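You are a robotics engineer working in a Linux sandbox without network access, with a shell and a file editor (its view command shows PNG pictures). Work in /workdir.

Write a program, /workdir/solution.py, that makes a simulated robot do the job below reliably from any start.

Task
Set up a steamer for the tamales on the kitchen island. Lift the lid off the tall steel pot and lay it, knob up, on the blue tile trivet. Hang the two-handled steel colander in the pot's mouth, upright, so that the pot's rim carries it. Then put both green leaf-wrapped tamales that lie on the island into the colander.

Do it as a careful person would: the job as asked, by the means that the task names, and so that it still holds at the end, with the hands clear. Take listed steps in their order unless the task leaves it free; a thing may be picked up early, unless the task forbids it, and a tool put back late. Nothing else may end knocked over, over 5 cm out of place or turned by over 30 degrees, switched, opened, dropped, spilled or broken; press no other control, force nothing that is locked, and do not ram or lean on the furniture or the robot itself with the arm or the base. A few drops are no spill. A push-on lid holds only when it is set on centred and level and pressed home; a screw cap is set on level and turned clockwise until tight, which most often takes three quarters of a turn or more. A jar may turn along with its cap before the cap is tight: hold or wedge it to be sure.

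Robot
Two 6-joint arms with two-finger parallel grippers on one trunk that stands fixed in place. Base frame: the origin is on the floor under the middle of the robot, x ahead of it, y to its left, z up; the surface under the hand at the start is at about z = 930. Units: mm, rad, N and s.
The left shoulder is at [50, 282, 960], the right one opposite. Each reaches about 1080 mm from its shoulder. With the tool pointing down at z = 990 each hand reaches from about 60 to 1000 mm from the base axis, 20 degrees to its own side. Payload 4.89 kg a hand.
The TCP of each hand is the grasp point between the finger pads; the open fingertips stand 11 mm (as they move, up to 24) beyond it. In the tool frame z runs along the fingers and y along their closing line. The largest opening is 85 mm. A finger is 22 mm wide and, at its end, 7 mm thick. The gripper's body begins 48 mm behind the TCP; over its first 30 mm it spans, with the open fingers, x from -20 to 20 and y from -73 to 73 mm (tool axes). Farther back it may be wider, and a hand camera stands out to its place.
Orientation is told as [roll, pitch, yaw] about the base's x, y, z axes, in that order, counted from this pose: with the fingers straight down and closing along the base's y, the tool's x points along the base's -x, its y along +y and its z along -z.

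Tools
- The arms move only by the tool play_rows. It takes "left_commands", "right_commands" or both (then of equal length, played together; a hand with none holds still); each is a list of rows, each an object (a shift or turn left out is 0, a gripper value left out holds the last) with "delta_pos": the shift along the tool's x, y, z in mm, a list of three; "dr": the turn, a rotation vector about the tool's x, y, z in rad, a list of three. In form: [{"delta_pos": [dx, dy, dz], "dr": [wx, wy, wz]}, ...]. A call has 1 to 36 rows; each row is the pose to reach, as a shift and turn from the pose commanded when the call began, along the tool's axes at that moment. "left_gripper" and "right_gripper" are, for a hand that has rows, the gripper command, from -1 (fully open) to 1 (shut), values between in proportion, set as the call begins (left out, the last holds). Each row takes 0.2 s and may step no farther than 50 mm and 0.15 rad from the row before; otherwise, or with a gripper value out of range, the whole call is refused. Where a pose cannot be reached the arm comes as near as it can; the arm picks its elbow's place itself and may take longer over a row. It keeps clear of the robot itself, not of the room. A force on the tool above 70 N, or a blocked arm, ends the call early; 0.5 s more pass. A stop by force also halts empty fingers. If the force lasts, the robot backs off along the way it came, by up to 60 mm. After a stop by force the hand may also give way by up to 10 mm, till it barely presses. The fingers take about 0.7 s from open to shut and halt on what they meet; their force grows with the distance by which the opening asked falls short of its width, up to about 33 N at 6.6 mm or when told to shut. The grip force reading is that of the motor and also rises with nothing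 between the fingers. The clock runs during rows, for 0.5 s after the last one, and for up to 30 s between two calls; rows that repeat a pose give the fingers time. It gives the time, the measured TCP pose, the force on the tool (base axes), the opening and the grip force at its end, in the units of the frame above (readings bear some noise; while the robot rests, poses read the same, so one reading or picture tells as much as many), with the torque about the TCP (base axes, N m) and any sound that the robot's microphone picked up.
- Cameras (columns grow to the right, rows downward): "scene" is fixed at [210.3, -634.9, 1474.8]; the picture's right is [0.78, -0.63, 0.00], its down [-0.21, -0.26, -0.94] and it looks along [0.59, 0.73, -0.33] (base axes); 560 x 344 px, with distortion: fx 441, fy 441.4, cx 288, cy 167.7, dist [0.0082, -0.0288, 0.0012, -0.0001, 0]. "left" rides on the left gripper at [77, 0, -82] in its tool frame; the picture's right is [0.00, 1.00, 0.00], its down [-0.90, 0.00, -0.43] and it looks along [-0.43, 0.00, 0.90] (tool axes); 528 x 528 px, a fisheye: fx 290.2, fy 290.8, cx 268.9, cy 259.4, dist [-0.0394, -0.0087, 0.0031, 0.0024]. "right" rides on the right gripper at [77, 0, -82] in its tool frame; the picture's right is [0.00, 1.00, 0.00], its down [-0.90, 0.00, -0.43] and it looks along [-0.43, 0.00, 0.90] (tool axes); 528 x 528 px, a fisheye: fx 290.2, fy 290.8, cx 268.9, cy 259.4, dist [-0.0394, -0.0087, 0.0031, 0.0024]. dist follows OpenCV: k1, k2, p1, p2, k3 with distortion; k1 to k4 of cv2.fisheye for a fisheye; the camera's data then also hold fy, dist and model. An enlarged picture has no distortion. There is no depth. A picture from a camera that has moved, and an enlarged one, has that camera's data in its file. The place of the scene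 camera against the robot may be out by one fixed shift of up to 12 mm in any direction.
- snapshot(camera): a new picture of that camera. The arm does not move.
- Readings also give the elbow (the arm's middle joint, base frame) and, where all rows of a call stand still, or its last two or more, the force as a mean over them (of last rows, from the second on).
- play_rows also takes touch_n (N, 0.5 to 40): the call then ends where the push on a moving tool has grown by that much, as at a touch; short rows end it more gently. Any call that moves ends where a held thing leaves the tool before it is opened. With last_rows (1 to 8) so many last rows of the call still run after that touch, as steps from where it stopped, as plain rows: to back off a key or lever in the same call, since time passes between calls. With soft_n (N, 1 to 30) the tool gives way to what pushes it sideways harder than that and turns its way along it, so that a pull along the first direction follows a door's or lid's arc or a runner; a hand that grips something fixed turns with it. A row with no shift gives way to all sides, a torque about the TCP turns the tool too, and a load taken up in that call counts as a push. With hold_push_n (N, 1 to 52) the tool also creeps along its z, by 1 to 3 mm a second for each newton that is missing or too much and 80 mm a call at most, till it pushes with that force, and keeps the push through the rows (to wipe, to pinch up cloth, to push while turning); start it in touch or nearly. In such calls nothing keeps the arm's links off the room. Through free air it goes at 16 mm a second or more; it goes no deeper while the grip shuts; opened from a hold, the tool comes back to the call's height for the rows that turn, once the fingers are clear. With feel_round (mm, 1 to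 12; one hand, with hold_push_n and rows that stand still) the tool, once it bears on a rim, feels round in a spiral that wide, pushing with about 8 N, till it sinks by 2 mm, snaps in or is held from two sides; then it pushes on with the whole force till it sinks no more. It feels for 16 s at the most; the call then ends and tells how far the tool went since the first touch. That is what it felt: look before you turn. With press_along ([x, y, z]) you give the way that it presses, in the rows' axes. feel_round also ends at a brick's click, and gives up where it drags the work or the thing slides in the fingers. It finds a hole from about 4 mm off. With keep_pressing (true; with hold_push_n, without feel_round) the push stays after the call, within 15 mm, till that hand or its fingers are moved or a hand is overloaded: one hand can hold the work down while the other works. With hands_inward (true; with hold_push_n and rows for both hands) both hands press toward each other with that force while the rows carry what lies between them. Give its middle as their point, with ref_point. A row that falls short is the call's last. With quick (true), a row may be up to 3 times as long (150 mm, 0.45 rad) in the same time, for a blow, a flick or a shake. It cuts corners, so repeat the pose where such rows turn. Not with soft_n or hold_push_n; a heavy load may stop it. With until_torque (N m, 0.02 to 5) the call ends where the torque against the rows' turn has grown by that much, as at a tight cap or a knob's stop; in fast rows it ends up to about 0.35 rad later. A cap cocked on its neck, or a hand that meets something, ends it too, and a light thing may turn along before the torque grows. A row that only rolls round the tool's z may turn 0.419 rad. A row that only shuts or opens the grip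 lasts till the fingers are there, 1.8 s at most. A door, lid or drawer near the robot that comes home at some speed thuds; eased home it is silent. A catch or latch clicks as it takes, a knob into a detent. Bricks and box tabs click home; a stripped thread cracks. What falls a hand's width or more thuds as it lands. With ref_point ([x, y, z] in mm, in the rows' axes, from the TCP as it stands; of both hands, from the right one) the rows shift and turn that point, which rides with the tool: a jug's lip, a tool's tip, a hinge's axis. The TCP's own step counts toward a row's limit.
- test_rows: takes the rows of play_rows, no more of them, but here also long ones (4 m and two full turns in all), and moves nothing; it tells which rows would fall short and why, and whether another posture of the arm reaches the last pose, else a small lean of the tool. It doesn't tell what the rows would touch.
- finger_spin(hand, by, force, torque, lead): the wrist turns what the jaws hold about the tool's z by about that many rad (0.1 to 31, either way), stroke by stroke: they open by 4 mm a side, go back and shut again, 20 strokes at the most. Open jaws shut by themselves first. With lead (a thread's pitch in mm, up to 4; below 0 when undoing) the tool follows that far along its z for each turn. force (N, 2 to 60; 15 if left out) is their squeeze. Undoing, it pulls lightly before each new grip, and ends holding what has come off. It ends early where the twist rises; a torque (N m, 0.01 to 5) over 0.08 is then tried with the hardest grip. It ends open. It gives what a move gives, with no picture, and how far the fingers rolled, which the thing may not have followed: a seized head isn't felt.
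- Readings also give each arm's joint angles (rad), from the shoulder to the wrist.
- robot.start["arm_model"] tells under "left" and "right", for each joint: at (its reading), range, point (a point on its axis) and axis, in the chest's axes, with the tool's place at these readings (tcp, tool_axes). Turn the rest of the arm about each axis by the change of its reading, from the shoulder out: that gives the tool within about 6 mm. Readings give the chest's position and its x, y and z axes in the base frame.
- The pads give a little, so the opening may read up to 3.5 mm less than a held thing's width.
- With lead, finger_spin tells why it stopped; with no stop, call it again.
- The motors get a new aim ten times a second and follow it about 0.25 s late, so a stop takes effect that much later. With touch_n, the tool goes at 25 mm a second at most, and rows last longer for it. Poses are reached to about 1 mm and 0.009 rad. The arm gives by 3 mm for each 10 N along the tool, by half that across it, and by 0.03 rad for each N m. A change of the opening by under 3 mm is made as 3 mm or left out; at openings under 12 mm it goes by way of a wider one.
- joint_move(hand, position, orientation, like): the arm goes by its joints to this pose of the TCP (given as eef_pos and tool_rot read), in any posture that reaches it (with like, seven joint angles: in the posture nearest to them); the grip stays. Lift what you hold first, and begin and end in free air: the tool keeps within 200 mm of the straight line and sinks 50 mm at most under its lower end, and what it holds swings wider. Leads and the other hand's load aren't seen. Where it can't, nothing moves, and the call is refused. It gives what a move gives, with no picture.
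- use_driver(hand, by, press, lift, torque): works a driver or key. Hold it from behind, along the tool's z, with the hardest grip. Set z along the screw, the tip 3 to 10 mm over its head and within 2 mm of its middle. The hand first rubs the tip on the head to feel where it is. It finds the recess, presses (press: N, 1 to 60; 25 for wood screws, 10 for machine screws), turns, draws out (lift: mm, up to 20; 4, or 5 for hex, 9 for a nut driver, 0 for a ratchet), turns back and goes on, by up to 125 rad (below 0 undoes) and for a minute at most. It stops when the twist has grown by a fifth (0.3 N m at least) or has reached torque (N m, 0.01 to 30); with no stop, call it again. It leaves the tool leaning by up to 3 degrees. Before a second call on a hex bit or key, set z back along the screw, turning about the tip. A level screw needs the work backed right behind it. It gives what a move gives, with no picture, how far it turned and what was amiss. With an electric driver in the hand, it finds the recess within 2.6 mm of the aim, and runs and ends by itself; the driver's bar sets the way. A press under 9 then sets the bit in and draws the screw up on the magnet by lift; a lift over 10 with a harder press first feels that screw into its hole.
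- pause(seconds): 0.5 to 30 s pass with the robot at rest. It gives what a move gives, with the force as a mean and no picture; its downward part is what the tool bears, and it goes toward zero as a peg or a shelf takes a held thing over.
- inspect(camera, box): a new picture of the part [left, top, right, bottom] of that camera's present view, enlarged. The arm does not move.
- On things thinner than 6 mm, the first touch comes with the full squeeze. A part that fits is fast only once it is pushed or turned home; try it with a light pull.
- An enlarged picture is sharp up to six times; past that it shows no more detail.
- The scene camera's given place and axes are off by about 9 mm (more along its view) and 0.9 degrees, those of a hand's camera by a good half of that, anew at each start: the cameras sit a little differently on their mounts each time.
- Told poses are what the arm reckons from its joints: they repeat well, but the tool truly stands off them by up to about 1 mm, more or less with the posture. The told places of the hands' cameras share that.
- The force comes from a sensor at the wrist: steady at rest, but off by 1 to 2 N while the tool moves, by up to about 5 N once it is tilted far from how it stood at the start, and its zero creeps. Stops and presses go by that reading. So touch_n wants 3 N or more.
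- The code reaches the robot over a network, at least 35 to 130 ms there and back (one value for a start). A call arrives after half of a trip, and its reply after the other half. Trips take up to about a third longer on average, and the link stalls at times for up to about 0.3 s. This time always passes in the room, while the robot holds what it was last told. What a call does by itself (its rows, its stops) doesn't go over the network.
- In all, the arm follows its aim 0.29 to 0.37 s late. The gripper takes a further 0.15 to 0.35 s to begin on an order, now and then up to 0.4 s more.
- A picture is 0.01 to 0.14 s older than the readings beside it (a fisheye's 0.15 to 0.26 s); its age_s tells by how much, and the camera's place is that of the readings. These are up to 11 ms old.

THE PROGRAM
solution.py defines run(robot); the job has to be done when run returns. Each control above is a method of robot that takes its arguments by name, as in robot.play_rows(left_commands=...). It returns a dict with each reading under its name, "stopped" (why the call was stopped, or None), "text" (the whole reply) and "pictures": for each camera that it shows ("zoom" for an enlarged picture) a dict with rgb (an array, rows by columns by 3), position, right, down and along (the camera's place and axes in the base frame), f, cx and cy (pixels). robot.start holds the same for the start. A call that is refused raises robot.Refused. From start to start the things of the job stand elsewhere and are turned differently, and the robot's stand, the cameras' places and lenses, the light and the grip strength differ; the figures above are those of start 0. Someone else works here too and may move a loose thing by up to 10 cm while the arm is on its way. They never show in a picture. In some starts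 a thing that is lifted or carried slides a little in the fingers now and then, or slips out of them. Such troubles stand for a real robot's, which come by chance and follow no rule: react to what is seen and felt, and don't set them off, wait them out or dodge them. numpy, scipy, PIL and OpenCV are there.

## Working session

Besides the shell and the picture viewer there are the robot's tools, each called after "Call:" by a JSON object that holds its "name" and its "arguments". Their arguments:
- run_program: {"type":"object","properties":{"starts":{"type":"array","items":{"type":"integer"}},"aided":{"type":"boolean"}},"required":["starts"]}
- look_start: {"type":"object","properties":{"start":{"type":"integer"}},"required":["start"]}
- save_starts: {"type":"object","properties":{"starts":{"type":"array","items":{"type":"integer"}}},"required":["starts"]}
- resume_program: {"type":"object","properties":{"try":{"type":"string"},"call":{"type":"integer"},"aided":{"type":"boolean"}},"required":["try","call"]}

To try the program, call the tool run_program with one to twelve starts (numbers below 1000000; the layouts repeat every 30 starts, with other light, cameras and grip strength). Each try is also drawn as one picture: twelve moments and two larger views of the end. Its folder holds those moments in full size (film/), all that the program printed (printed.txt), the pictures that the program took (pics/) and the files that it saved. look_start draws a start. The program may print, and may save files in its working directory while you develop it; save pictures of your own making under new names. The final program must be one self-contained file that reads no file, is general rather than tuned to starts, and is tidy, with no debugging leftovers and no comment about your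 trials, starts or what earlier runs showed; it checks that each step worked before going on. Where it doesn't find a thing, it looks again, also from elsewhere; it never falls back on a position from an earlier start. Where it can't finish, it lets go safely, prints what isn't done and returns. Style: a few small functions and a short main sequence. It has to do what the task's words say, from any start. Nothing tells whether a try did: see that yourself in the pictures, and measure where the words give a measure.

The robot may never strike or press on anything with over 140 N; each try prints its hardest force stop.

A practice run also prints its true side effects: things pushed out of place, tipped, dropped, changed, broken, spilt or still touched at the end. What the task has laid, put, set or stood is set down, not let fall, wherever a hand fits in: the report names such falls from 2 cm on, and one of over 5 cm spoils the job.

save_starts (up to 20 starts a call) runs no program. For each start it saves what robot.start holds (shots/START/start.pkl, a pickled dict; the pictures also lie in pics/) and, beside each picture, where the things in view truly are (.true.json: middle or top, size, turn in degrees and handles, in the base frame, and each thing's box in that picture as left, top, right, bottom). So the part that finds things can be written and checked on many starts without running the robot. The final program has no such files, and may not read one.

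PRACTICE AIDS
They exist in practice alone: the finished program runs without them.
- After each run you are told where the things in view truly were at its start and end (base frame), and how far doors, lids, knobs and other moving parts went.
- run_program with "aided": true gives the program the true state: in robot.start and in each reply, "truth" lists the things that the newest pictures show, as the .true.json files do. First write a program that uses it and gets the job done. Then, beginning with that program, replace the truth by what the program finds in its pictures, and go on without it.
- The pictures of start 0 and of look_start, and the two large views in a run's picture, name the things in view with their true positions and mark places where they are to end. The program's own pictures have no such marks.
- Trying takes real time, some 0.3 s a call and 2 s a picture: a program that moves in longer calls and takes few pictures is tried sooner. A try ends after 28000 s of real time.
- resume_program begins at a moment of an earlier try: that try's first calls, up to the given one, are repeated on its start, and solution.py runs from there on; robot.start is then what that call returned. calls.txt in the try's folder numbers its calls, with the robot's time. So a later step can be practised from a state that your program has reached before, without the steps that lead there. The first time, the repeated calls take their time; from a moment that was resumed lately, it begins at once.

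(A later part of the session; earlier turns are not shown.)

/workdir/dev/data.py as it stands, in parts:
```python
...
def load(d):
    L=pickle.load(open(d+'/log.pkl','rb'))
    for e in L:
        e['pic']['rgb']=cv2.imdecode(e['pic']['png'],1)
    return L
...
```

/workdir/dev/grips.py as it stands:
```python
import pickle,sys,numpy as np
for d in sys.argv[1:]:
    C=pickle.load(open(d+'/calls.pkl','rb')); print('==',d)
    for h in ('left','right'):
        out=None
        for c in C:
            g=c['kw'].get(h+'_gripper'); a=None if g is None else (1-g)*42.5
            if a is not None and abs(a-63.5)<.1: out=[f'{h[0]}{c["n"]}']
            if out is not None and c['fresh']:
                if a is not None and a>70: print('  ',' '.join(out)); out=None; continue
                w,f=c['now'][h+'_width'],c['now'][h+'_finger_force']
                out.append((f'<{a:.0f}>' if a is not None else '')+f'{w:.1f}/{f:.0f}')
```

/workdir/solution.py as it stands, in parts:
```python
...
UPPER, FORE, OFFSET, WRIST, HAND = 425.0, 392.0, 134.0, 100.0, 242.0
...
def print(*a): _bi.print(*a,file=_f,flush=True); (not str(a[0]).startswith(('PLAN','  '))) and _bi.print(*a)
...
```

Call:
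{"name": "run_program", "arguments": {"starts": [31,33,34,36,38,39,40,41,43,44,46,47], "aided": true}}

```text
start 31: the program ran to its end; ended at 343 s after 175 calls; force stops 0; side effects: none; picture: runs/019_start31/film.png
truly, at the start (base frame, mm): stock pot lid middle [909.0, 67.0, 1123.0], turned -100.0 degrees; tile trivet middle [803.0, 373.0, 934.0], turned 147.0 degrees; colander middle [551.0, 80.0, 992.0], turned 84.0 degrees; stock pot middle [909.0, 67.0, 1016.0], turned -100.0 degrees; leaf-wrapped tamal middle [768.0, -266.0, 944.0], turned 102.0 degrees; leaf-wrapped tamal middle [1014.0, -179.0, 944.0], turned -174.0 degrees
truly, at the end (base frame, mm): stock pot lid middle [800.0, 373.0, 965.0], turned -36.0 degrees; tile trivet middle [803.0, 373.0, 934.0], turned 147.0 degrees; colander middle [909.0, 72.0, 1088.0], turned 81.0 degrees; stock pot middle [909.0, 67.0, 1016.0], turned -100.0 degrees; leaf-wrapped tamal middle [915.0, 64.0, 1079.0], turned 150.0 degrees; leaf-wrapped tamal middle [910.0, 68.0, 1107.0], turned -30.0 degrees

start 33: the program ran to its end; ended at 342 s after 180 calls; force stops 0; side effects: tamal broken; tamal broken; picture: runs/019_start33/film.png
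truly, at the start (base frame, mm): stock pot lid middle [889.0, 80.0, 1123.0], turned 86.0 degrees; tile trivet middle [889.0, 361.0, 934.0], turned -23.0 degrees; colander middle [487.0, 78.0, 992.0], turned -70.0 degrees; stock pot middle [889.0, 80.0, 1016.0], turned 86.0 degrees; leaf-wrapped tamal middle [473.0, -198.0, 944.0], turned -166.0 degrees; leaf-wrapped tamal middle [808.0, -157.0, 944.0], turned -87.0 degrees
truly, at the end (base frame, mm): stock pot lid middle [885.0, 360.0, 965.0], turned 82.0 degrees; tile trivet middle [889.0, 361.0, 934.0], turned -23.0 degrees; colander middle [889.0, 82.0, 1087.0], turned -109.0 degrees; stock pot middle [889.0, 81.0, 1016.0], turned 86.0 degrees; leaf-wrapped tamal middle [887.0, 81.0, 1106.0], turned -165.0 degrees; leaf-wrapped tamal middle [891.0, 80.0, 1078.0], turned -30.0 degrees
The left arm did not get there: stopped in row 11 (left hand): the held thing left the tool; the commanded pose is now the measured one.

start 34: the program ran to its end; ended at 309 s after 168 calls; force stops 0; side effects: none; picture: runs/019_start34/film.png
truly, at the start (base frame, mm): stock pot lid middle [916.0, 86.0, 1123.0], turned 172.0 degrees; tile trivet middle [937.0, 350.0, 934.0], turned -111.0 degrees; colander middle [573.0, 45.0, 992.0], turned 176.0 degrees; stock pot middle [916.0, 86.0, 1016.0], turned 172.0 degrees; leaf-wrapped tamal middle [493.0, -282.0, 944.0], turned 56.0 degrees; leaf-wrapped tamal middle [936.0, -262.0, 944.0], turned 1.0 degrees
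truly, at the end (base frame, mm): stock pot lid middle [935.0, 349.0, 965.0], turned -150.0 degrees; tile trivet middle [937.0, 350.0, 934.0], turned -111.0 degrees; colander middle [916.0, 87.0, 1087.0], turned 131.0 degrees; stock pot middle [916.0, 86.0, 1016.0], turned 172.0 degrees; leaf-wrapped tamal middle [919.0, 86.0, 1079.0], turned 146.0 degrees; leaf-wrapped tamal middle [915.0, 82.0, 1107.0], turned -30.0 degrees
The left arm did not get there: stopped in row 9 (left hand): the held thing left the tool; the commanded pose is now the measured one.

start 36: the program ran to its end; ended at 225 s after 120 calls; force stops 0; side effects: none; picture: runs/019_start36/film.png
truly, at the start (base frame, mm): stock pot lid middle [963.0, -39.0, 1123.0], turned 91.0 degrees; tile trivet middle [992.0, 328.0, 934.0], turned 91.0 degrees; colander middle [710.0, 92.0, 992.0], turned -92.0 degrees; stock pot middle [963.0, -39.0, 1016.0], turned 91.0 degrees; leaf-wrapped tamal middle [786.0, -207.0, 944.0], turned 92.0 degrees; leaf-wrapped tamal middle [1006.0, -262.0, 944.0], turned -135.0 degrees
truly, at the end (base frame, mm): stock pot lid middle [984.0, 328.0, 965.0], turned 91.0 degrees; tile trivet middle [992.0, 328.0, 934.0], turned 91.0 degrees; colander middle [963.0, -39.0, 1087.0], turned -71.0 degrees; stock pot middle [963.0, -39.0, 1016.0], turned 91.0 degrees; leaf-wrapped tamal middle [961.0, -41.0, 1080.0], turned 29.0 degrees; leaf-wrapped tamal middle [955.0, -43.0, 1108.0], turned -150.0 degrees

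start 38: the program ran to its end; ended at 247 s after 140 calls; force stops 0; side effects: none; picture: runs/019_start38/film.png
truly, at the start (base frame, mm): stock pot lid middle [885.0, -6.0, 1123.0], turned 10.0 degrees; tile trivet middle [699.0, 318.0, 934.0], turned 4.0 degrees; colander middle [488.0, -37.0, 992.0], turned -88.0 degrees; stock pot middle [885.0, -6.0, 1016.0], turned 9.0 degrees; leaf-wrapped tamal middle [748.0, -312.0, 944.0], turned -96.0 degrees; leaf-wrapped tamal middle [1038.0, -225.0, 944.0], turned 154.0 degrees
truly, at the end (base frame, mm): stock pot lid middle [696.0, 316.0, 965.0], turned 13.0 degrees; tile trivet middle [699.0, 318.0, 934.0], turned 4.0 degrees; colander middle [885.0, -5.0, 1087.0], turned -38.0 degrees; stock pot middle [885.0, -6.0, 1016.0], turned 9.0 degrees; leaf-wrapped tamal middle [887.0, -6.0, 1079.0], turned -150.0 degrees; leaf-wrapped tamal middle [1012.0, -94.0, 944.0], turned -144.0 degrees
no arm reaches the tamal.
no arm reaches the tamal.
no arm reaches the tamal.
no arm reaches the tamal.
no arm reaches the tamal.
no arm reaches the tamal.
no arm reaches the tamal.
Not done: put a tamal into the colander

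start 39: the program ran to its end; ended at 661 s after 340 calls; force stops 0; side effects: none; picture: runs/019_start39/film.png
truly, at the start (base frame, mm): stock pot lid middle [940.0, 73.0, 1123.0], turned 164.0 degrees; tile trivet middle [769.0, 438.0, 934.0], turned -19.0 degrees; colander middle [536.0, 93.0, 992.0], turned 89.0 degrees; stock pot middle [940.0, 73.0, 1016.0], turned 164.0 degrees; leaf-wrapped tamal middle [692.0, -199.0, 944.0], turned -27.0 degrees; leaf-wrapped tamal middle [870.0, -197.0, 944.0], turned -57.0 degrees; block of cheese middle [494.0, 370.0, 950.0]
truly, at the end (base frame, mm): stock pot lid middle [765.0, 434.0, 965.0], turned 139.0 degrees; tile trivet middle [769.0, 438.0, 934.0], turned -19.0 degrees; colander middle [936.0, 71.0, 1088.0], turned 52.0 degrees; stock pot middle [939.0, 73.0, 1016.0], turned 164.0 degrees; leaf-wrapped tamal middle [938.0, 70.0, 1079.0], turned 1.0 degrees; leaf-wrapped tamal middle [937.0, 75.0, 1107.0], turned -30.0 degrees
The right arm did not get there: stopped in row 18 (right hand): the held thing left the tool; the commanded pose is now the measured one.
The left arm did not get there: stopped in row 11 (left hand): the held thing left the tool; the commanded pose is now the measured one.
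no free way for the right arm.
no free way for the right arm.
no free way for the right arm.
no free way for the right arm.
no free way for the right arm.
no free way for the right arm.
no free way for the right arm.
no free way for the right arm.
no free way for the right arm.
no free way for the right arm.
no free way for the right arm.
no free way for the right arm.
no free way for the right arm.
no free way for the right arm.
no free way for the right arm.
Not done: put a tamal into the colander

start 40: the program ran to its end; ended at 266 s after 148 calls; force stops 0; side effects: none; picture: runs/019_start40/film.png
truly, at the start (base frame, mm): stock pot lid middle [921.0, 72.0, 1123.0], turned -94.0 degrees; tile trivet middle [810.0, 383.0, 934.0], turned -78.0 degrees; colander middle [518.0, -39.0, 992.0], turned 86.0 degrees; stock pot middle [921.0, 72.0, 1016.0], turned -94.0 degrees; leaf-wrapped tamal middle [525.0, -313.0, 944.0], turned 161.0 degrees; leaf-wrapped tamal middle [1022.0, -283.0, 944.0], turned 0.0 degrees; block of cheese middle [530.0, 243.0, 950.0]
truly, at the end (base frame, mm): stock pot lid middle [807.0, 380.0, 965.0], turned -119.0 degrees; tile trivet middle [810.0, 383.0, 934.0], turned -78.0 degrees; colander middle [920.0, 72.0, 1087.0], turned 70.0 degrees; stock pot middle [921.0, 73.0, 1016.0], turned -94.0 degrees; leaf-wrapped tamal middle [922.0, 71.0, 1079.0], turned 179.0 degrees; leaf-wrapped tamal middle [919.0, 74.0, 1107.0], turned 150.0 degrees

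start 41: the program ran to its end; ended at 237 s after 135 calls; force stops 0; side effects: none; picture: runs/019_start41/film.png
truly, at the start (base frame, mm): stock pot lid middle [824.0, -79.0, 1123.0], turned 179.0 degrees; tile trivet middle [644.0, 314.0, 934.0], turned -176.0 degrees; colander middle [504.0, -94.0, 992.0], turned -3.0 degrees; stock pot middle [824.0, -79.0, 1016.0], turned 179.0 degrees; leaf-wrapped tamal middle [431.0, -336.0, 944.0], turned -171.0 degrees; leaf-wrapped tamal middle [828.0, -355.0, 944.0], turned -126.0 degrees; block of cheese middle [433.0, 220.0, 950.0]
truly, at the end (base frame, mm): stock pot lid middle [642.0, 316.0, 965.0], turned -131.0 degrees; tile trivet middle [644.0, 314.0, 934.0], turned -176.0 degrees; colander middle [824.0, -77.0, 1087.0], turned -50.0 degrees; stock pot middle [824.0, -79.0, 1016.0], turned 179.0 degrees; leaf-wrapped tamal middle [822.0, -80.0, 1107.0], turned 58.0 degrees; leaf-wrapped tamal middle [824.0, -81.0, 1079.0], turned -138.0 degrees
The tamal is not where it was.

start 43: the program ran to its end; ended at 636 s after 326 calls; force stops 0; side effects: none; picture: runs/019_start43/film.png
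truly, at the start (base frame, mm): stock pot lid middle [850.0, 158.0, 1123.0], turned 178.0 degrees; tile trivet middle [837.0, 445.0, 934.0], turned 133.0 degrees; colander middle [513.0, 209.0, 992.0], turned 90.0 degrees; stock pot middle [850.0, 158.0, 1016.0], turned 178.0 degrees; leaf-wrapped tamal middle [552.0, -155.0, 944.0], turned 2.0 degrees; leaf-wrapped tamal middle [740.0, -188.0, 944.0], turned 12.0 degrees
truly, at the end (base frame, mm): stock pot lid middle [835.0, 446.0, 965.0], turned -143.0 degrees; tile trivet middle [837.0, 445.0, 934.0], turned 133.0 degrees; colander middle [850.0, 158.0, 1087.0], turned 47.0 degrees; stock pot middle [850.0, 158.0, 1016.0], turned 178.0 degrees; leaf-wrapped tamal middle [853.0, 157.0, 1079.0], turned 0.0 degrees; leaf-wrapped tamal middle [852.0, 159.0, 1107.0], turned 30.0 degrees
no free way for the right arm.
no free way for the right arm.
no free way for the right arm.
no free way for the right arm.
no free way for the right arm.
no free way for the right arm.
no free way for the right arm.
no free way for the right arm.
no free way for the right arm.
no free way for the right arm.
no free way for the right arm.
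no free way for the right arm.
no free way for the right arm.
no free way for the right arm.
no free way for the right arm.
no free way for the right arm.
no free way for the right arm.
Not done: put a tamal into the colander

start 44: the program ran to its end; ended at 609 s after 338 calls; force stops 0; side effects: tamal broken; picture: runs/019_start44/film.png
truly, at the start (base frame, mm): stock pot lid middle [906.0, 41.0, 1123.0], turned 175.0 degrees; tile trivet middle [827.0, 385.0, 934.0], turned 51.0 degrees; colander middle [511.0, 20.0, 992.0], turned 90.0 degrees; stock pot middle [906.0, 41.0, 1016.0], turned 175.0 degrees; leaf-wrapped tamal middle [646.0, -232.0, 944.0], turned 139.0 degrees; leaf-wrapped tamal middle [1018.0, -167.0, 944.0], turned -57.0 degrees
truly, at the end (base frame, mm): stock pot lid middle [823.0, 385.0, 965.0], turned 156.0 degrees; tile trivet middle [827.0, 385.0, 934.0], turned 51.0 degrees; colander middle [906.0, 42.0, 1087.0], turned 81.0 degrees; stock pot middle [906.0, 41.0, 1016.0], turned 175.0 degrees; leaf-wrapped tamal middle [907.0, 41.0, 1079.0], turned 170.0 degrees; leaf-wrapped tamal middle [605.0, 5.0, 944.0], turned -39.0 degrees
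The tamal has slipped out.
The tamal has slipped out.
The grip on the tamal reads 60.8 mm.
The grip on the tamal reads 60.4 mm.
The grip on the tamal reads 60.8 mm.
The grip on the tamal reads 60.4 mm.
The grip on the tamal reads 60.8 mm.
The grip on the tamal reads 60.4 mm.
The grip on the tamal reads 60.8 mm.
Not done: put a tamal into the colander

start 46: the program ran to its end; ended at 218 s after 122 calls; force stops 0; side effects: none; picture: runs/019_start46/film.png
truly, at the start (base frame, mm): stock pot lid middle [871.0, 66.0, 1123.0], turned 80.0 degrees; tile trivet middle [800.0, 387.0, 934.0], turned 90.0 degrees; colander middle [499.0, 80.0, 992.0], turned 100.0 degrees; stock pot middle [871.0, 66.0, 1016.0], turned 80.0 degrees; leaf-wrapped tamal middle [504.0, -175.0, 944.0], turned -82.0 degrees; leaf-wrapped tamal middle [942.0, -223.0, 944.0], turned 25.0 degrees
truly, at the end (base frame, mm): stock pot lid middle [798.0, 387.0, 965.0], turned 135.0 degrees; tile trivet middle [800.0, 387.0, 934.0], turned 90.0 degrees; colander middle [871.0, 66.0, 1087.0], turned 168.0 degrees; stock pot middle [871.0, 66.0, 1016.0], turned 80.0 degrees; leaf-wrapped tamal middle [872.0, 65.0, 1080.0], turned -30.0 degrees; leaf-wrapped tamal middle [870.0, 64.0, 1108.0], turned 45.0 degrees

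start 47: the program ran to its end; ended at 244 s after 124 calls; force stops 0; side effects: none; picture: runs/019_start47/film.png
truly, at the start (base frame, mm): stock pot lid middle [957.0, 163.0, 1123.0], turned -166.0 degrees; tile trivet middle [845.0, 418.0, 934.0], turned 100.0 degrees; colander middle [501.0, 172.0, 992.0], turned 117.0 degrees; stock pot middle [957.0, 163.0, 1016.0], turned -166.0 degrees; leaf-wrapped tamal middle [553.0, -169.0, 944.0], turned -8.0 degrees; leaf-wrapped tamal middle [682.0, -273.0, 944.0], turned -81.0 degrees
truly, at the end (base frame, mm): stock pot lid middle [843.0, 415.0, 965.0], turned -116.0 degrees; tile trivet middle [845.0, 418.0, 934.0], turned 100.0 degrees; colander middle [953.0, 162.0, 1088.0], turned 82.0 degrees; stock pot middle [956.0, 163.0, 1016.0], turned -166.0 degrees; leaf-wrapped tamal middle [954.0, 165.0, 1080.0], turned 0.0 degrees; leaf-wrapped tamal middle [958.0, 165.0, 1108.0], turned -29.0 degrees
```

```bash
cd /workdir; python3 dev/grips.py runs/019* | cut -c1-170; python3 dev/events.py runs/019_start{33,34,38,39,44} | cut -c1-140
```

```text
== runs/019_start31
   l103 <64>66.1/10 66.1/9 65.5/10 65.5/10 65.5/9 65.5/9 65.5/9 65.5/10
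   l156 <64>66.1/10 66.1/10 66.1/9 66.1/9 66.1/9 66.1/9 66.1/9 65.5/9
   r77 <64>67.2/14 67.2/14 67.2/13 67.2/13 67.2/13 67.2/13 67.2/13 66.9/13
   r130 <64>69.2/23 69.2/22 68.9/21 68.3/20 68.3/20 68.3/20 68.3/20 68.3/20 68.0/19
== runs/019_start33
   l75 <64>63.7/0 63.7/0 <60>60.5/5 60.5/5 59.9/4 58.9/0
   l128 <64>64.0/1 64.0/1 <60>59.9/8 59.9/7 59.9/7 59.9/7 59.9/7 59.9/7 59.9/7 59.9/6
   l158 <64>63.7/0 63.7/1 <60>59.9/6 59.9/6 59.9/6 59.9/6 59.9/5 59.9/6 59.9/6 59.9/6
   r100 <64>64.0/0 64.0/0 <60>60.8/6 60.8/5 60.5/5 60.5/5 60.5/5 60.5/5 60.5/4 60.5/5
== runs/019_start34
   l76 <64>65.3/11 65.3/11 65.3/10 64.6/10 64.6/11 64.6/10 64.6/10 65.3/10
   l128 <64>65.3/10 65.3/10 65.3/9 62.1/0
   l149 <64>65.3/11 65.3/11 65.3/10 65.3/10 65.3/10 65.3/10 65.3/10 65.3/11
   r103 <64>65.9/10 65.9/10 65.6/10 65.6/10 65.6/10 65.6/9 65.6/9 65.6/10
== runs/019_start36
   r74 <64>65.9/7 65.9/6 65.9/6 65.9/6 65.9/6 65.9/7 65.9/6 65.9/6
   r101 <64>66.9/8 66.6/8 66.6/7 66.6/7 66.6/8 66.6/8 66.6/7 65.9/7
== runs/019_start38
   r74 <64>66.0/10 66.0/10 65.5/9 65.5/9 65.5/9 65.5/9 65.5/9 65.5/9
== runs/019_start39
   l75 <64>67.7/13 67.7/14 67.7/12 65.9/10 65.9/10 65.9/10 65.9/10 65.5/10
   l124 <64>66.2/9 66.2/8 65.9/8 62.3/0
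   l145 <64>65.9/10 65.9/11 65.9/8 65.5/10 65.5/9 65.5/9 65.5/10 65.5/10
   r104 <64>65.9/9 65.9/10 65.9/9 63.4/0
== runs/019_start40
   l75 <64>65.7/11 65.7/11 65.7/11 65.7/10 65.7/10 65.7/10 65.7/10 65.7/11
   l129 <64>65.7/10 65.7/9 65.7/9 65.7/9 65.7/10 65.7/9 65.7/9 65.7/12
   r103 <64>68.0/27 68.0/26 68.0/26 68.0/26 68.0/26 68.0/26 68.0/27 68.0/26 67.7/25
== runs/019_start41
   r89 <64>65.6/8 65.6/9 65.2/8 65.2/8 65.2/7 65.2/8 65.2/7 65.2/8
   r116 <64>65.6/8 65.6/8 65.6/8 65.2/8 65.2/8 65.2/8 65.2/8 65.2/8
== runs/019_start43
   l77 <64>65.6/9 65.6/10 65.6/8 65.6/8 65.6/9 65.6/8 65.6/8 65.6/8
   l106 <64>66.0/9 66.0/10 65.6/8 65.6/8 65.6/8 65.6/8 65.6/8 65.6/8
== runs/019_start44
   l75 <64>67.2/17 67.2/18 66.8/17 66.8/16 66.8/17 66.8/17 66.8/16 66.0/15
   l199 <64>64.0/2 64.0/1 <60>60.4/0 60.8/1
   l241 <64>64.0/0 64.0/0 <60>60.8/0 60.8/1
   l283 <64>64.0/0 64.0/0 <60>60.8/1 60.8/0
   l325 <64>64.0/0 64.0/0 <60>60.8/0 60.8/0
   r113 <64>66.0/13 66.0/13 63.6/0 <60>60.4/0 60.4/0 60.4/0 60.4/0 60.4/0
   r142 <64>65.2/6 65.2/6 64.8/5 <60>60.4/0 60.4/0 60.4/0 60.4/0 60.4/0
   r171 <64>64.4/0 64.4/0 <60>61.6/4 61.6/5 61.2/3 61.2/4 61.2/4 61.2/4 61.2/4 61.6/4
   r220 <64>63.2/0 63.2/0 <60>60.4/0 60.4/1
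   r262 <64>63.2/1 63.2/0 <60>60.4/1 60.4/0
   r304 <64>63.2/0 63.2/0 <60>60.4/0 60.4/1
== runs/019_start46
   l76 <64>65.9/7 65.9/7 65.9/7 65.9/7 65.9/7 65.9/6 65.9/7 65.9/6
   r103 <64>66.4/7 66.4/7 65.9/6 65.9/6 65.9/6 65.9/6 65.9/7 65.9/7
== runs/019_start47
   l77 <64>65.6/9 65.6/9 65.6/8 65.6/8 65.6/7 65.6/8 65.6/8 65.6/8
   l105 <64>65.6/8 65.6/8 65.6/8 65.6/8 65.6/8 65.6/8 65.6/8 65.6/8
== runs/019_start33
  75 148.6 stopped in row 4 (left hand): the held thing left the tool; the comman {}
  80 156.7 stopped in row 11 (left hand): the held thing left the tool; the comma {'heard': 'thud'}
  80 156.7 MOVED ed tamal [ 463 -197  973]->[ 570 -135  944] tilt 0 near 217 washeld True
  100 197.7 stopped in row 4 (right hand): the held thing left the tool; the comma {}
== runs/019_start34
  79 166.5 in hand ed tamal [-2.  0. 11.] tilt 1->10 z 1175.0
  86 177.9 MOVED ed tamal [ 919   91 1091]->[ 919   87 1079] tilt 3 near 33 washeld True
  131 253.2 stopped in row 9 (left hand): the held thing left the tool; the comman {'heard': 'thud'}
  131 253.2 MOVED ed tamal [589   0 973]->[590  31 944] tilt 0 near 213 washeld True
  158 297.4 in hand ed tamal [-3.  0.  6.] tilt 0->3 z 1107.0
== runs/019_start38
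  106 209.1 in hand ed tamal [-22.  30. -32.] tilt 0->0 z 944.0
== runs/019_start39
  27 57.4 in hand  pot lid [-4.  1.  5.] tilt 0->3 z 1009.0
  59 109.5 MOVED colander [ 937   69 1096]->[ 936   71 1088] tilt 4 near 119 washeld True
  107 221.0 stopped in row 18 (right hand): the held thing left the tool; the comm {}
  107 221.0 MOVED ed tamal [ 861 -197  973]->[619 -15 944] tilt 0 near 65 washeld True
  127 261.6 stopped in row 11 (left hand): the held thing left the tool; the comma {'heard': 'thud'}
  127 261.6 MOVED ed tamal [608 -16 974]->[589   9 944] tilt 0 near 236 washeld True
== runs/019_start44
  98 209.6 in hand ed tamal [23. 35. 19.] tilt 1->0 z 944.0
  115 244.2 MOVED ed tamal [ 962 -216  944]->[ 952 -214  944] tilt 0 near 39 washeld True
  145 299.9 stopped in row 4 (right hand): the held thing left the tool; the comma {}
  145 299.9 MOVED ed tamal [ 945 -215  972]->[ 945 -215  944] tilt 0 near 39 washeld True
  201 406.0 stopped in row 4 (left hand): the held thing left the tool; the comman {}
```

```bash
cd /workdir && cat > dev/griptest.py <<'E'
def run(robot):
    h=HAND
    def call(op,n):
        rows=[{"delta_pos":[0,0,0]} for k in range(n)]
        kw={} if op is None else {h+'_gripper':1-2*op/85}
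        t0=robot.pause(seconds=.5)['clock']
        r=robot.play_rows(**{h+'_commands':rows},**kw); r2=robot.pause(seconds=.5)
        return f"<{op}> {r['clock']-t0:.1f}s {r[h+'_width']}/{r[h+'_finger_force']:.0f}"+(' STOP' if r['stopped'] else '')+f" {r2[h+'_width']}/{r2[h+'_finger_force']:.0f}"
    for seq in SEQ:
        print(" ".join(call(op,4) for op in seq),end=" || "); call(85,1)
E
(echo "HAND='left'; SEQ=[(65.5,)]*2+[(65,)]*2+[(64.5,)]*2+[(64,)]*2+[(63.5,)]*3+[(62,)]*2"; cat dev/griptest.py) > solution.py; python3 - <<'E'
import pickle
for d,a,b,h in(('019_start33',72,81,'left'),('019_start44',110,117,'right'),('019_start44',139,147,'right')):
  C=pickle.load(open(f'/workdir/runs/{d}/calls.pkl','rb'))
  for c in C[a:b]:
    if c['fresh']: print(c['n'],c['name'][:5],{k[-4:]:round(v,2) for k,v in c['kw'].items()},c['now']['clock'],c['now'][h+'_eef_pos'],c['now'][h+'_tool_rot'],c['now'][h+'_width'],c['now'][h+'_finger_force'],[(t['centre'],t['yaw'],t['size']) for t in c['truth'] if 'tamal' in t['name'] and abs(t['centre'][0]-c['now'][h+'_eef_pos'][0])<60 and abs(t['centre'][1]-c['now'][h+'_eef_pos'][1])<100])
E
```

```text
72 play_ {'ch_n': 6} 145.1 [469.4, -198.8, 952.4] [0.0, 0.354, -2.904] 84.8 0.0 [([473.0, -198.0, 944.0], -166.0, [130.0, 70.0, 28.0])]
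73 pause {'onds': 0.5} 146.1 [469.3, -198.9, 952.4] [0.0, 0.353, -2.904] 84.8 0.2 [([473.0, -198.0, 944.0], -166.0, [130.0, 70.0, 28.0])]
75 play_ {'pper': -0.49} 148.6 [469.1, -198.4, 952.1] [0.0, 0.353, -2.904] 63.7 0.1 [([473.0, -198.0, 944.0], -166.0, [130.0, 70.0, 28.0])]
76 play_ {} 149.5 [469.1, -198.5, 952.2] [0.0, 0.353, -2.903] 63.7 0.2 [([473.0, -197.0, 944.0], -166.0, [130.0, 70.0, 28.0])]
77 play_ {'pper': -0.42} 151.1 [469.1, -198.4, 952.5] [0.0, 0.353, -2.903] 60.5 5.0 [([473.0, -197.0, 944.0], -166.0, [130.0, 70.0, 28.0])]
78 play_ {} 152.0 [469.1, -198.4, 952.5] [0.0, 0.353, -2.903] 60.5 5.0 [([473.0, -197.0, 944.0], -166.0, [130.0, 70.0, 28.0])]
79 play_ {} 153.5 [459.2, -198.8, 981.5] [0.0, 0.353, -2.903] 59.9 3.8 [([463.0, -197.0, 973.0], -166.0, [130.0, 70.0, 28.0])]
80 play_ {} 156.7 [617.2, -102.9, 1152.9] [-0.001, 0.316, -2.997] 58.9 0.0 [([570.0, -135.0, 944.0], -162.0, [130.0, 70.0, 28.0])]
110 play_ {'ch_n': 6} 237.2 [957.5, -215.0, 952.5] [0.007, 0.562, 2.857] 85.2 0.0 [([961.0, -216.0, 944.0], -13.0, [130.0, 70.0, 28.0])]
111 pause {'onds': 0.5} 238.3 [957.5, -215.1, 952.6] [0.005, 0.562, 2.857] 85.2 0.0 [([961.0, -216.0, 944.0], -13.0, [130.0, 70.0, 28.0])]
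113 play_ {'pper': -0.49} 241.1 [957.3, -214.8, 953.7] [0.005, 0.562, 2.859] 66.0 13.3 [([962.0, -216.0, 944.0], -14.0, [130.0, 70.0, 28.0])]
114 play_ {} 242.0 [957.4, -214.8, 953.7] [0.005, 0.562, 2.859] 66.0 12.8 [([962.0, -216.0, 944.0], -14.0, [130.0, 70.0, 28.0])]
115 play_ {} 244.2 [947.4, -213.4, 983.2] [-0.005, 0.553, 2.853] 63.6 0.1 [([952.0, -214.0, 944.0], -16.0, [130.0, 70.0, 28.0])]
116 play_ {'pper': -0.42} 245.7 [947.2, -213.2, 982.1] [-0.005, 0.553, 2.853] 60.4 0.0 [([954.0, -215.0, 944.0], -16.0, [130.0, 70.0, 28.0])]
139 play_ {'ch_n': 6} 291.7 [948.4, -214.0, 952.7] [0.002, 0.555, 2.775] 85.2 0.1 [([954.0, -215.0, 944.0], -16.0, [130.0, 70.0, 28.0])]
140 pause {'onds': 0.5} 292.9 [948.3, -213.9, 952.9] [0.0, 0.555, 2.775] 85.2 0.0 [([954.0, -215.0, 944.0], -16.0, [130.0, 70.0, 28.0])]
142 play_ {'pper': -0.49} 295.4 [948.0, -213.6, 953.6] [-0.002, 0.556, 2.775] 65.2 6.0 [([954.0, -216.0, 944.0], -18.0, [130.0, 70.0, 28.0])]
143 play_ {} 296.3 [948.0, -213.6, 953.6] [-0.002, 0.556, 2.775] 65.2 6.2 [([954.0, -216.0, 944.0], -18.0, [130.0, 70.0, 28.0])]
144 play_ {} 297.8 [939.5, -213.2, 982.0] [0.0, 0.555, 2.775] 64.8 4.8 [([945.0, -215.0, 972.0], -19.0, [130.0, 70.0, 28.0])]
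145 play_ {'pper': -0.42} 299.9 [939.6, -213.6, 982.6] [0.0, 0.56, 2.775] 60.4 0.2 [([945.0, -215.0, 944.0], -21.0, [130.0, 70.0, 28.0])]
146 play_ {} 300.9 [939.6, -213.6, 982.4] [0.0, 0.56, 2.775] 60.4 0.1 [([945.0, -215.0, 944.0], -21.0, [130.0, 70.0, 28.0])]
```

Call:
{"name": "resume_program", "arguments": {"try": "019_start33", "call": 74}}

```text
start 33: the program ran to its end; ended at 246 s after 78 calls; force stops 0; side effects: tamal broken; picture: runs/020_start33/film.png
truly, at the start (base frame, mm): stock pot lid middle [889.0, 80.0, 1123.0], turned 86.0 degrees; tile trivet middle [889.0, 361.0, 934.0], turned -23.0 degrees; colander middle [487.0, 78.0, 992.0], turned -70.0 degrees; stock pot middle [889.0, 80.0, 1016.0], turned 86.0 degrees; leaf-wrapped tamal middle [473.0, -198.0, 944.0], turned -166.0 degrees; leaf-wrapped tamal middle [808.0, -157.0, 944.0], turned -87.0 degrees
truly, at the end (base frame, mm): stock pot lid middle [885.0, 360.0, 965.0], turned 82.0 degrees; tile trivet middle [889.0, 361.0, 934.0], turned -23.0 degrees; colander middle [889.0, 82.0, 1087.0], turned -109.0 degrees; stock pot middle [889.0, 81.0, 1016.0], turned 86.0 degrees; leaf-wrapped tamal middle [474.0, -197.0, 944.0], turned -166.0 degrees; leaf-wrapped tamal middle [808.0, -157.0, 944.0], turned -87.0 degrees
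<65.5> 2.2s 66.4/6 66.4/6 || <65.5> 2.2s 65.9/7 65.9/7 || <65> 2.2s 66.4/5 66.4/5 || <65> 1.9s 64.8/0 STOP 64.8/0 || <64.5> 2.1s 64.8/0 64.8/0 || <64.5> 2.1s 64.8/0 64.8/0 || <64> 1.9s 64.0/1 64.0/1 || <64> 1.9s 64.5/1 64.5/1 || <63.5> 2.3s 64.5/1 64.5/0 || <63.5> 1.9s 63.7/2 63.7/2 || <63.5> 1.9s 63.7/1 63.7/1 || <62> 2.1s 62.1/4 62.1/4 || <62> 1.9s 62.9/3 62.9/3 ||
```

```bash
cd /workdir && (echo "HAND='left'; SEQ=[(62,)]*10+[(61,)]*5"; cat dev/griptest.py) > solution.py
```

```text
(no output)
```

Call:
{"name": "resume_program", "arguments": {"try": "019_start33", "call": 74}}

```text
start 33: the program ran to its end; ended at 262 s after 90 calls; force stops 0; side effects: tamal broken; picture: runs/021_start33/film.png
truly, at the start (base frame, mm): stock pot lid middle [889.0, 80.0, 1123.0], turned 86.0 degrees; tile trivet middle [889.0, 361.0, 934.0], turned -23.0 degrees; colander middle [487.0, 78.0, 992.0], turned -70.0 degrees; stock pot middle [889.0, 80.0, 1016.0], turned 86.0 degrees; leaf-wrapped tamal middle [473.0, -198.0, 944.0], turned -166.0 degrees; leaf-wrapped tamal middle [808.0, -157.0, 944.0], turned -87.0 degrees
truly, at the end (base frame, mm): stock pot lid middle [885.0, 360.0, 965.0], turned 82.0 degrees; tile trivet middle [889.0, 361.0, 934.0], turned -23.0 degrees; colander middle [889.0, 82.0, 1087.0], turned -109.0 degrees; stock pot middle [889.0, 81.0, 1016.0], turned 86.0 degrees; leaf-wrapped tamal middle [474.0, -197.0, 944.0], turned -166.0 degrees; leaf-wrapped tamal middle [808.0, -157.0, 944.0], turned -87.0 degrees
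<62> 2.1s 62.1/0 STOP 62.1/1 || <62> 2.0s 62.1/0 62.1/0 || <62> 2.1s 62.1/0 62.1/0 || <62> 2.0s 62.1/0 62.1/0 || <62> 2.0s 62.1/0 62.1/0 || <62> 2.2s 62.1/0 62.1/0 || <62> 2.1s 62.1/0 62.1/0 || <62> 2.0s 62.1/0 62.1/0 || <62> 1.9s 62.1/0 62.1/0 || <62> 2.3s 62.1/0 62.1/0 || <61> 1.9s 61.3/1 61.3/1 || <61> 1.9s 61.3/0 61.3/0 || <61> 2.1s 61.6/1 61.6/1 || <61> 2.1s 61.6/1 61.6/1 || <61> 2.2s 61.6/0 61.6/1 ||
```

```bash
cd /workdir && python3 - <<'E'
import pickle,glob,numpy as np
rows=[]
for d in sorted(glob.glob('runs/00[89]*')+glob.glob('runs/01[1239]_*')):
    C=pickle.load(open(d+'/calls.pkl','rb')); lid=None; out=[]
    dt=np.median([b['now']['clock']-a['now']['clock'] for a,b in zip(C,C[1:]) if b['name']=='pause' and a['fresh']] or [0])
    for i,c in enumerate(C):
        for h in('left','right'):
            n=c['now']
            if lid is None and 30<n[h+'_width']<42 and n[h+'_finger_force']>8 and i+1<len(C): lid=(h[0],C[i+1]['now'][h+'_width'],C[i+1]['now'][h+'_finger_force'])
            g=c['kw'].get(h+'_gripper')
            if g is not None and 55<(1-g)*42.5<70 and abs((1-g)*42.5-62)>.01 and len(out)<4:
                m=C[i+1]['now']; a=(1-g)*42.5
                out.append(f"{h[0]}{a:.1f}:{m[h+'_width']-a:.1f}/{m[h+'_finger_force']:.0f}"+('!' if c['stopped'] else ''))
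    rows.append((lid[2],f"{d[5:]} {lid} dt{dt:.1f} "+' '.join(out)))
for r in sorted(rows): print(r[1])
E
```

```text
Traceback (most recent call last):
  File "<stdin>", line 14, in <module>
TypeError: 'NoneType' object is not subscriptable
```

```bash
cd /workdir && ls && cat build.sh && wc -l dev/p_*.py dev/shim.py && cat dev/p_0head.py dev/p_1arm.py
```

```text
__pycache__
build.sh
dev
mont.py
pics
runs
shots
show_truth.py
solution.py
start0
#!/bin/bash
cd /workdir/dev
case $1 in
 aided) cat p_0head.py p_1arm.py p_2plan.py p_3move.py p_5job.py aided.py shim.py;;
 dev) cat p_0head.py p_1arm.py p_2plan.py p_3move.py p_4see.py p_5job.py shim.py;;
 final) cat p_0head.py p_1arm.py p_2plan.py p_3move.py p_4see.py p_5job.py;;
esac > ../solution.py
python3 -m py_compile ../solution.py
   90 dev/p_0head.py
  128 dev/p_1arm.py
  198 dev/p_2plan.py
   99 dev/p_3move.py
  208 dev/p_4see.py
  289 dev/p_5job.py
   51 dev/shim.py
 1063 total
"""Set up a steamer: lid onto the trivet, colander into the pot, both tamales into the colander.

Lengths are in mm, angles in rad. A pose is a pair (place, axes) in the base frame.
"""
from collections import Counter, namedtuple
from contextlib import suppress
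from copy import copy
from itertools import combinations

import cv2
import numpy as np
from scipy.optimize import least_squares
from scipy.spatial.transform import Rotation

TABLE = 930.0
UP = np.array([0.0, 0.0, 1.0])
DOWN = np.diag([-1.0, 1.0, -1.0])
OPEN = 85.0
SIDE = {"left": 1.0, "right": -1.0}
OTHER = {"left": "right", "right": "left"}

# A thing is placed by the middle of its knob (lid), of its rim (pot, colander) or of its body.
Thing = namedtuple("Thing", "kind at axes")
STANDS = {"pot": 172.0, "lid": 48.0, "colander": 125.0, "tamal": 14.0, "trivet": 8.0, "block": 20.0}
LID_OVER_POT, COLANDER_OVER_POT = 42.0, 48.0
SECTIONS = {
    "pot": [(0, -170), (104, -170), (104, -27), (138, -27), (104, -27), (104, 0), (109, 0)],
    "lid": [(110, -42), (60, -27), (10, -20), (18, 6), (0, 6)],
    "colander": [(0, -101), (51, -101), (74, -88), (91, -68), (102, -48), (107, -28), (111, 0), (118, 0),
                 (118, -8), (148, -8)],
    "tamal": [(41, -14), (41, 14), (0, 14)],
    "trivet": [(120, 0), (0, 0)],
    "block": [(62, -20), (62, 20), (0, 20)],
}
STRETCH = {"tamal": 32.0}


class Stuck(Exception):
    """A step can't go on as planned."""


# ---------------------------------------------------------------- geometry

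def unit(v):
    return v / np.maximum(np.linalg.norm(v, axis=-1, keepdims=True), 1e-9)


def dot(a, b):
    return (a * b).sum(-1)


def apply(axes, v):
    return (axes @ np.asarray(v, float)[..., None])[..., 0]


def heading(angle):
    return np.stack([np.cos(angle), np.sin(angle), np.zeros_like(angle)], -1)


def euler(order, *angles):
    """Rotations about the moving axes named in `order`, for whole arrays of angles."""
    a = np.stack(np.broadcast_arrays(*angles), -1).astype(float)
    return Rotation.from_euler(order, a.reshape(-1, len(order))).as_matrix().reshape(a.shape[:-1] + (3, 3))


def leaning(toward, lean, spin=0.0, roll=0.0):
    """Tool axes with the fingers leaning toward a heading; with no spin the camera is on the upper side."""
    return euler("ZYZ", toward, -np.asarray(lean), np.pi + np.asarray(spin)) @ euler("X", roll) @ DOWN


def grid(*values):
    return [g.ravel() for g in np.meshgrid(*values, indexing="ij")]


def degrees(start, stop, step):
    return np.radians(np.arange(start, stop + 1e-6, step))


def gap(a, b):
    return float(np.linalg.norm((a - b)[:2]))


def yaw(thing):
    return float(np.arctan2(thing.axes[1, 0], thing.axes[0, 0]))


def tilt(thing):
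    return float(np.arccos(np.clip(thing.axes[2, 2], -1, 1)))


# ---------------------------------------------------------------- the arms' reach and clearance

BASE = np.array([60.0, 420.0, 960.0])
UPPER, FORE, OFFSET, WRIST, HAND = 425.0, 392.0, 134.0, 100.0, 242.0
LOW = np.array([-2.96, -1.65, 0.03, -1.15, 0.3, -3.054])
HIGH = np.array([2.96, 1.95, 2.6, 4.76, 2.84, 3.054])


def joints_for(hand, p, R):
    """Joint angles (elbow up) for tool poses, and the reach that is to spare. The right arm mirrors the left."""
    mirror = np.array([1.0, SIDE[hand], 1.0])
    x, z = R[..., 0] * mirror, R[..., 2] * mirror
    wrist = p * mirror - HAND * z - BASE
    aside = np.arcsin(np.minimum(OFFSET / np.hypot(wrist[..., 0], wrist[..., 1]), 1))
    plane = np.arctan2(wrist[..., 1], wrist[..., 0]) + aside
    ahead, across = heading(plane), heading(plane + np.pi / 2)
    link = unit(np.cross(z, across))
    out, high = dot(wrist - WRIST * link, ahead), (wrist - WRIST * link)[..., 2]
    span = np.hypot(out, high)
    bend = np.arccos(np.clip((span ** 2 - UPPER ** 2 - FORE ** 2) / (2 * UPPER * FORE), -1, 1))
    swing = np.arctan2(out, high) - np.arctan2(FORE * np.sin(bend), UPPER + FORE * np.cos(bend))
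    pitch = swing + bend + np.arctan2(link[..., 2], dot(link, ahead))
    side = np.arccos(np.clip(-dot(z, across), -1, 1))
    spin = np.arctan2(-dot(x, np.cross(link, z)), -dot(x, link))
    return np.stack([-plane, swing, bend, pitch, side, spin], -1), UPPER + FORE - span


def posture(hand, q):
    """The tool's pose at joint angles, and the corners of the arm from the shoulder to the wrist."""
    mirror = np.array([1.0, SIDE[hand], 1.0])
    plane, swing, bend, pitch, side, spin = np.moveaxis(q, -1, 0)
    across = heading(np.pi / 2 - plane)
    elbow = BASE + UPPER * euler("ZY", -plane, swing)[..., 2]
    end = elbow + FORE * euler("ZY", -plane, swing + bend)[..., 2]
    frame = euler("ZY", -plane, swing + bend - pitch)
    R = frame @ euler("XZ", side - np.pi / 2, spin) @ DOWN
    knuckle, link = end - OFFSET * across, frame[..., 0]
    corners = [BASE - 138 * across, elbow - 138 * across, elbow, end, end + 15 * across,
               knuckle, knuckle - 20 * link, knuckle + WRIST * link]
    p = corners[-1] + HAND * R[..., 2]
    return p * mirror, mirror[:, None] * R * mirror, np.stack(corners, -2) * mirror


def reach_heading(hand, at):
    """The heading from an arm's shoulder to a place."""
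    return np.arctan2(at[1] - SIDE[hand] * BASE[1], at[0] - BASE[0])


def fingertip(opening):
    return 24.0 - 13.0 * (opening / OPEN) ** 2


def finger_balls(opening):
    """Balls (x, y, z, radius in the tool's frame) that cover both fingers."""
    y, z = opening / 2, fingertip(opening)
    root, knee = np.array([0, y + 14, z - 45, 17]), np.array([0, 52 + 0.12 * opening, -72 - 0.2 * opening, 16])
    one = np.array([(6, y + 4, z - 4, 5), (-6, y + 4, z - 4, 5), (0, y + 5, z - 20, 11), root, (root + knee) / 2, knee])
    return np.vstack([one, one * [1, -1, 1, 1]])


BODY_BALLS = np.array([(0, 0, -70, 24), (0, 22, -80, 22), (0, -22, -80, 22), (84, 0, -102, 25), (55, 0, -117, 10)]
                      + [(0, 0, z, 40) for z in range(-115, -280, -26)]
                      + [(-47, y, z, 11) for y in (-7, 7) for z in (-88, -104, -120)], float)
LINK_BALLS = [(0, t, 60) for t in (0.45, 0.6, 0.75, 0.9)] + [(1, t, 64) for t in (0, 0.5, 1)] \
    + [(2, t, 58) for t in np.arange(0.14, 1, 0.14)] + [(k, t, 50) for k in (4, 6) for t in (0, 0.5, 1)]


def placed(balls, p, R):
    """Balls that ride with a pose, in the frame in which that pose is given."""
    centres = p[..., None, :] + balls[:, :3] @ np.swapaxes(R, -1, -2)
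    return np.concatenate([centres, np.broadcast_to(balls[:, 3:], centres.shape[:-1] + (1,))], -1)


def arm_balls(hand, q):
    p, R, corners = posture(hand, q)
    first, part, radius = (np.array(v) for v in zip(*LINK_BALLS))
    centres = corners[..., first, :] * (1 - part[:, None]) + corners[..., first + 1, :] * part[:, None]
    links = np.concatenate([centres, np.broadcast_to(radius[:, None], centres.shape[:-1] + (1,))], -1)
    return np.concatenate([links, placed(BODY_BALLS, p, R)], -2)


def lookout(hand):
    """Where a hand waits, out of the other's way and with the island in view."""
    return np.array([480.0, 400.0 * SIDE[hand], 1400.0]), leaning(-0.6 * SIDE[hand], 0.95)


def apart(balls, others):
    """How far balls keep outside of the distance at which the robot stops for its own other arm."""
    least = np.full(balls.shape[:-2], np.inf)
    for other in others:
        least = np.minimum(least, (np.linalg.norm(balls[..., :3] - other[:3], axis=-1) - balls[..., 3] - other[3]).min(-1))
    return least - 42


def distance_map(section):
    sheet = np.ones((800, 400), np.uint8)
    cv2.polylines(sheet, [np.array(section, np.int32) + np.array([0, 400], np.int32)], False, 0)
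    return cv2.distanceTransform(sheet, cv2.DIST_L2, cv2.DIST_MASK_PRECISE)


DISTANCE = {kind: distance_map(section) for kind, section in SECTIONS.items()}


def clearance(balls, things):
    """The least distance from balls to things, each taken as its section turned about its axis and stretched."""
    least = np.full(balls.shape[:-2], 200.0)
    for thing in things:
        v = (balls[..., :3] - thing.at) @ thing.axes
        rows = np.clip(v[..., 2] + 400.5, 0, 799).astype(int)
        along = np.maximum(np.abs(v[..., 0]) - STRETCH.get(thing.kind, 0), 0)
        cols = np.minimum(np.hypot(along, v[..., 1]) + 0.5, 399).astype(int)
        least = np.minimum(least, (DISTANCE[thing.kind][rows, cols] - balls[..., 3]).min(-1))
    return least


def room(hand, p, R, opening, things):
    """The least margin of paths (poses along the last axis) to the reach, the joints' ends and the things."""
    q, spare = joints_for(hand, p, R)
    margin = np.minimum(spare - 3, 300 * (np.minimum(q - LOW, HIGH - q).min(-1) - 0.03)).min(-1)
    margin[np.abs(np.diff(q, axis=-2)).max((-1, -2)) > 1.5] = -100
    ok = margin > 0
    arm, fingers = arm_balls(hand, q[ok]), placed(finger_balls(opening), p[ok], R[ok])
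    free = np.minimum(clearance(np.concatenate([arm, fingers], -2), things) - 2,
                      (arm[..., 2] - arm[..., 3]).min(-1) - TABLE - 5)
    margin[ok] = np.minimum(margin[ok], free.min(-1))
    return margin
```

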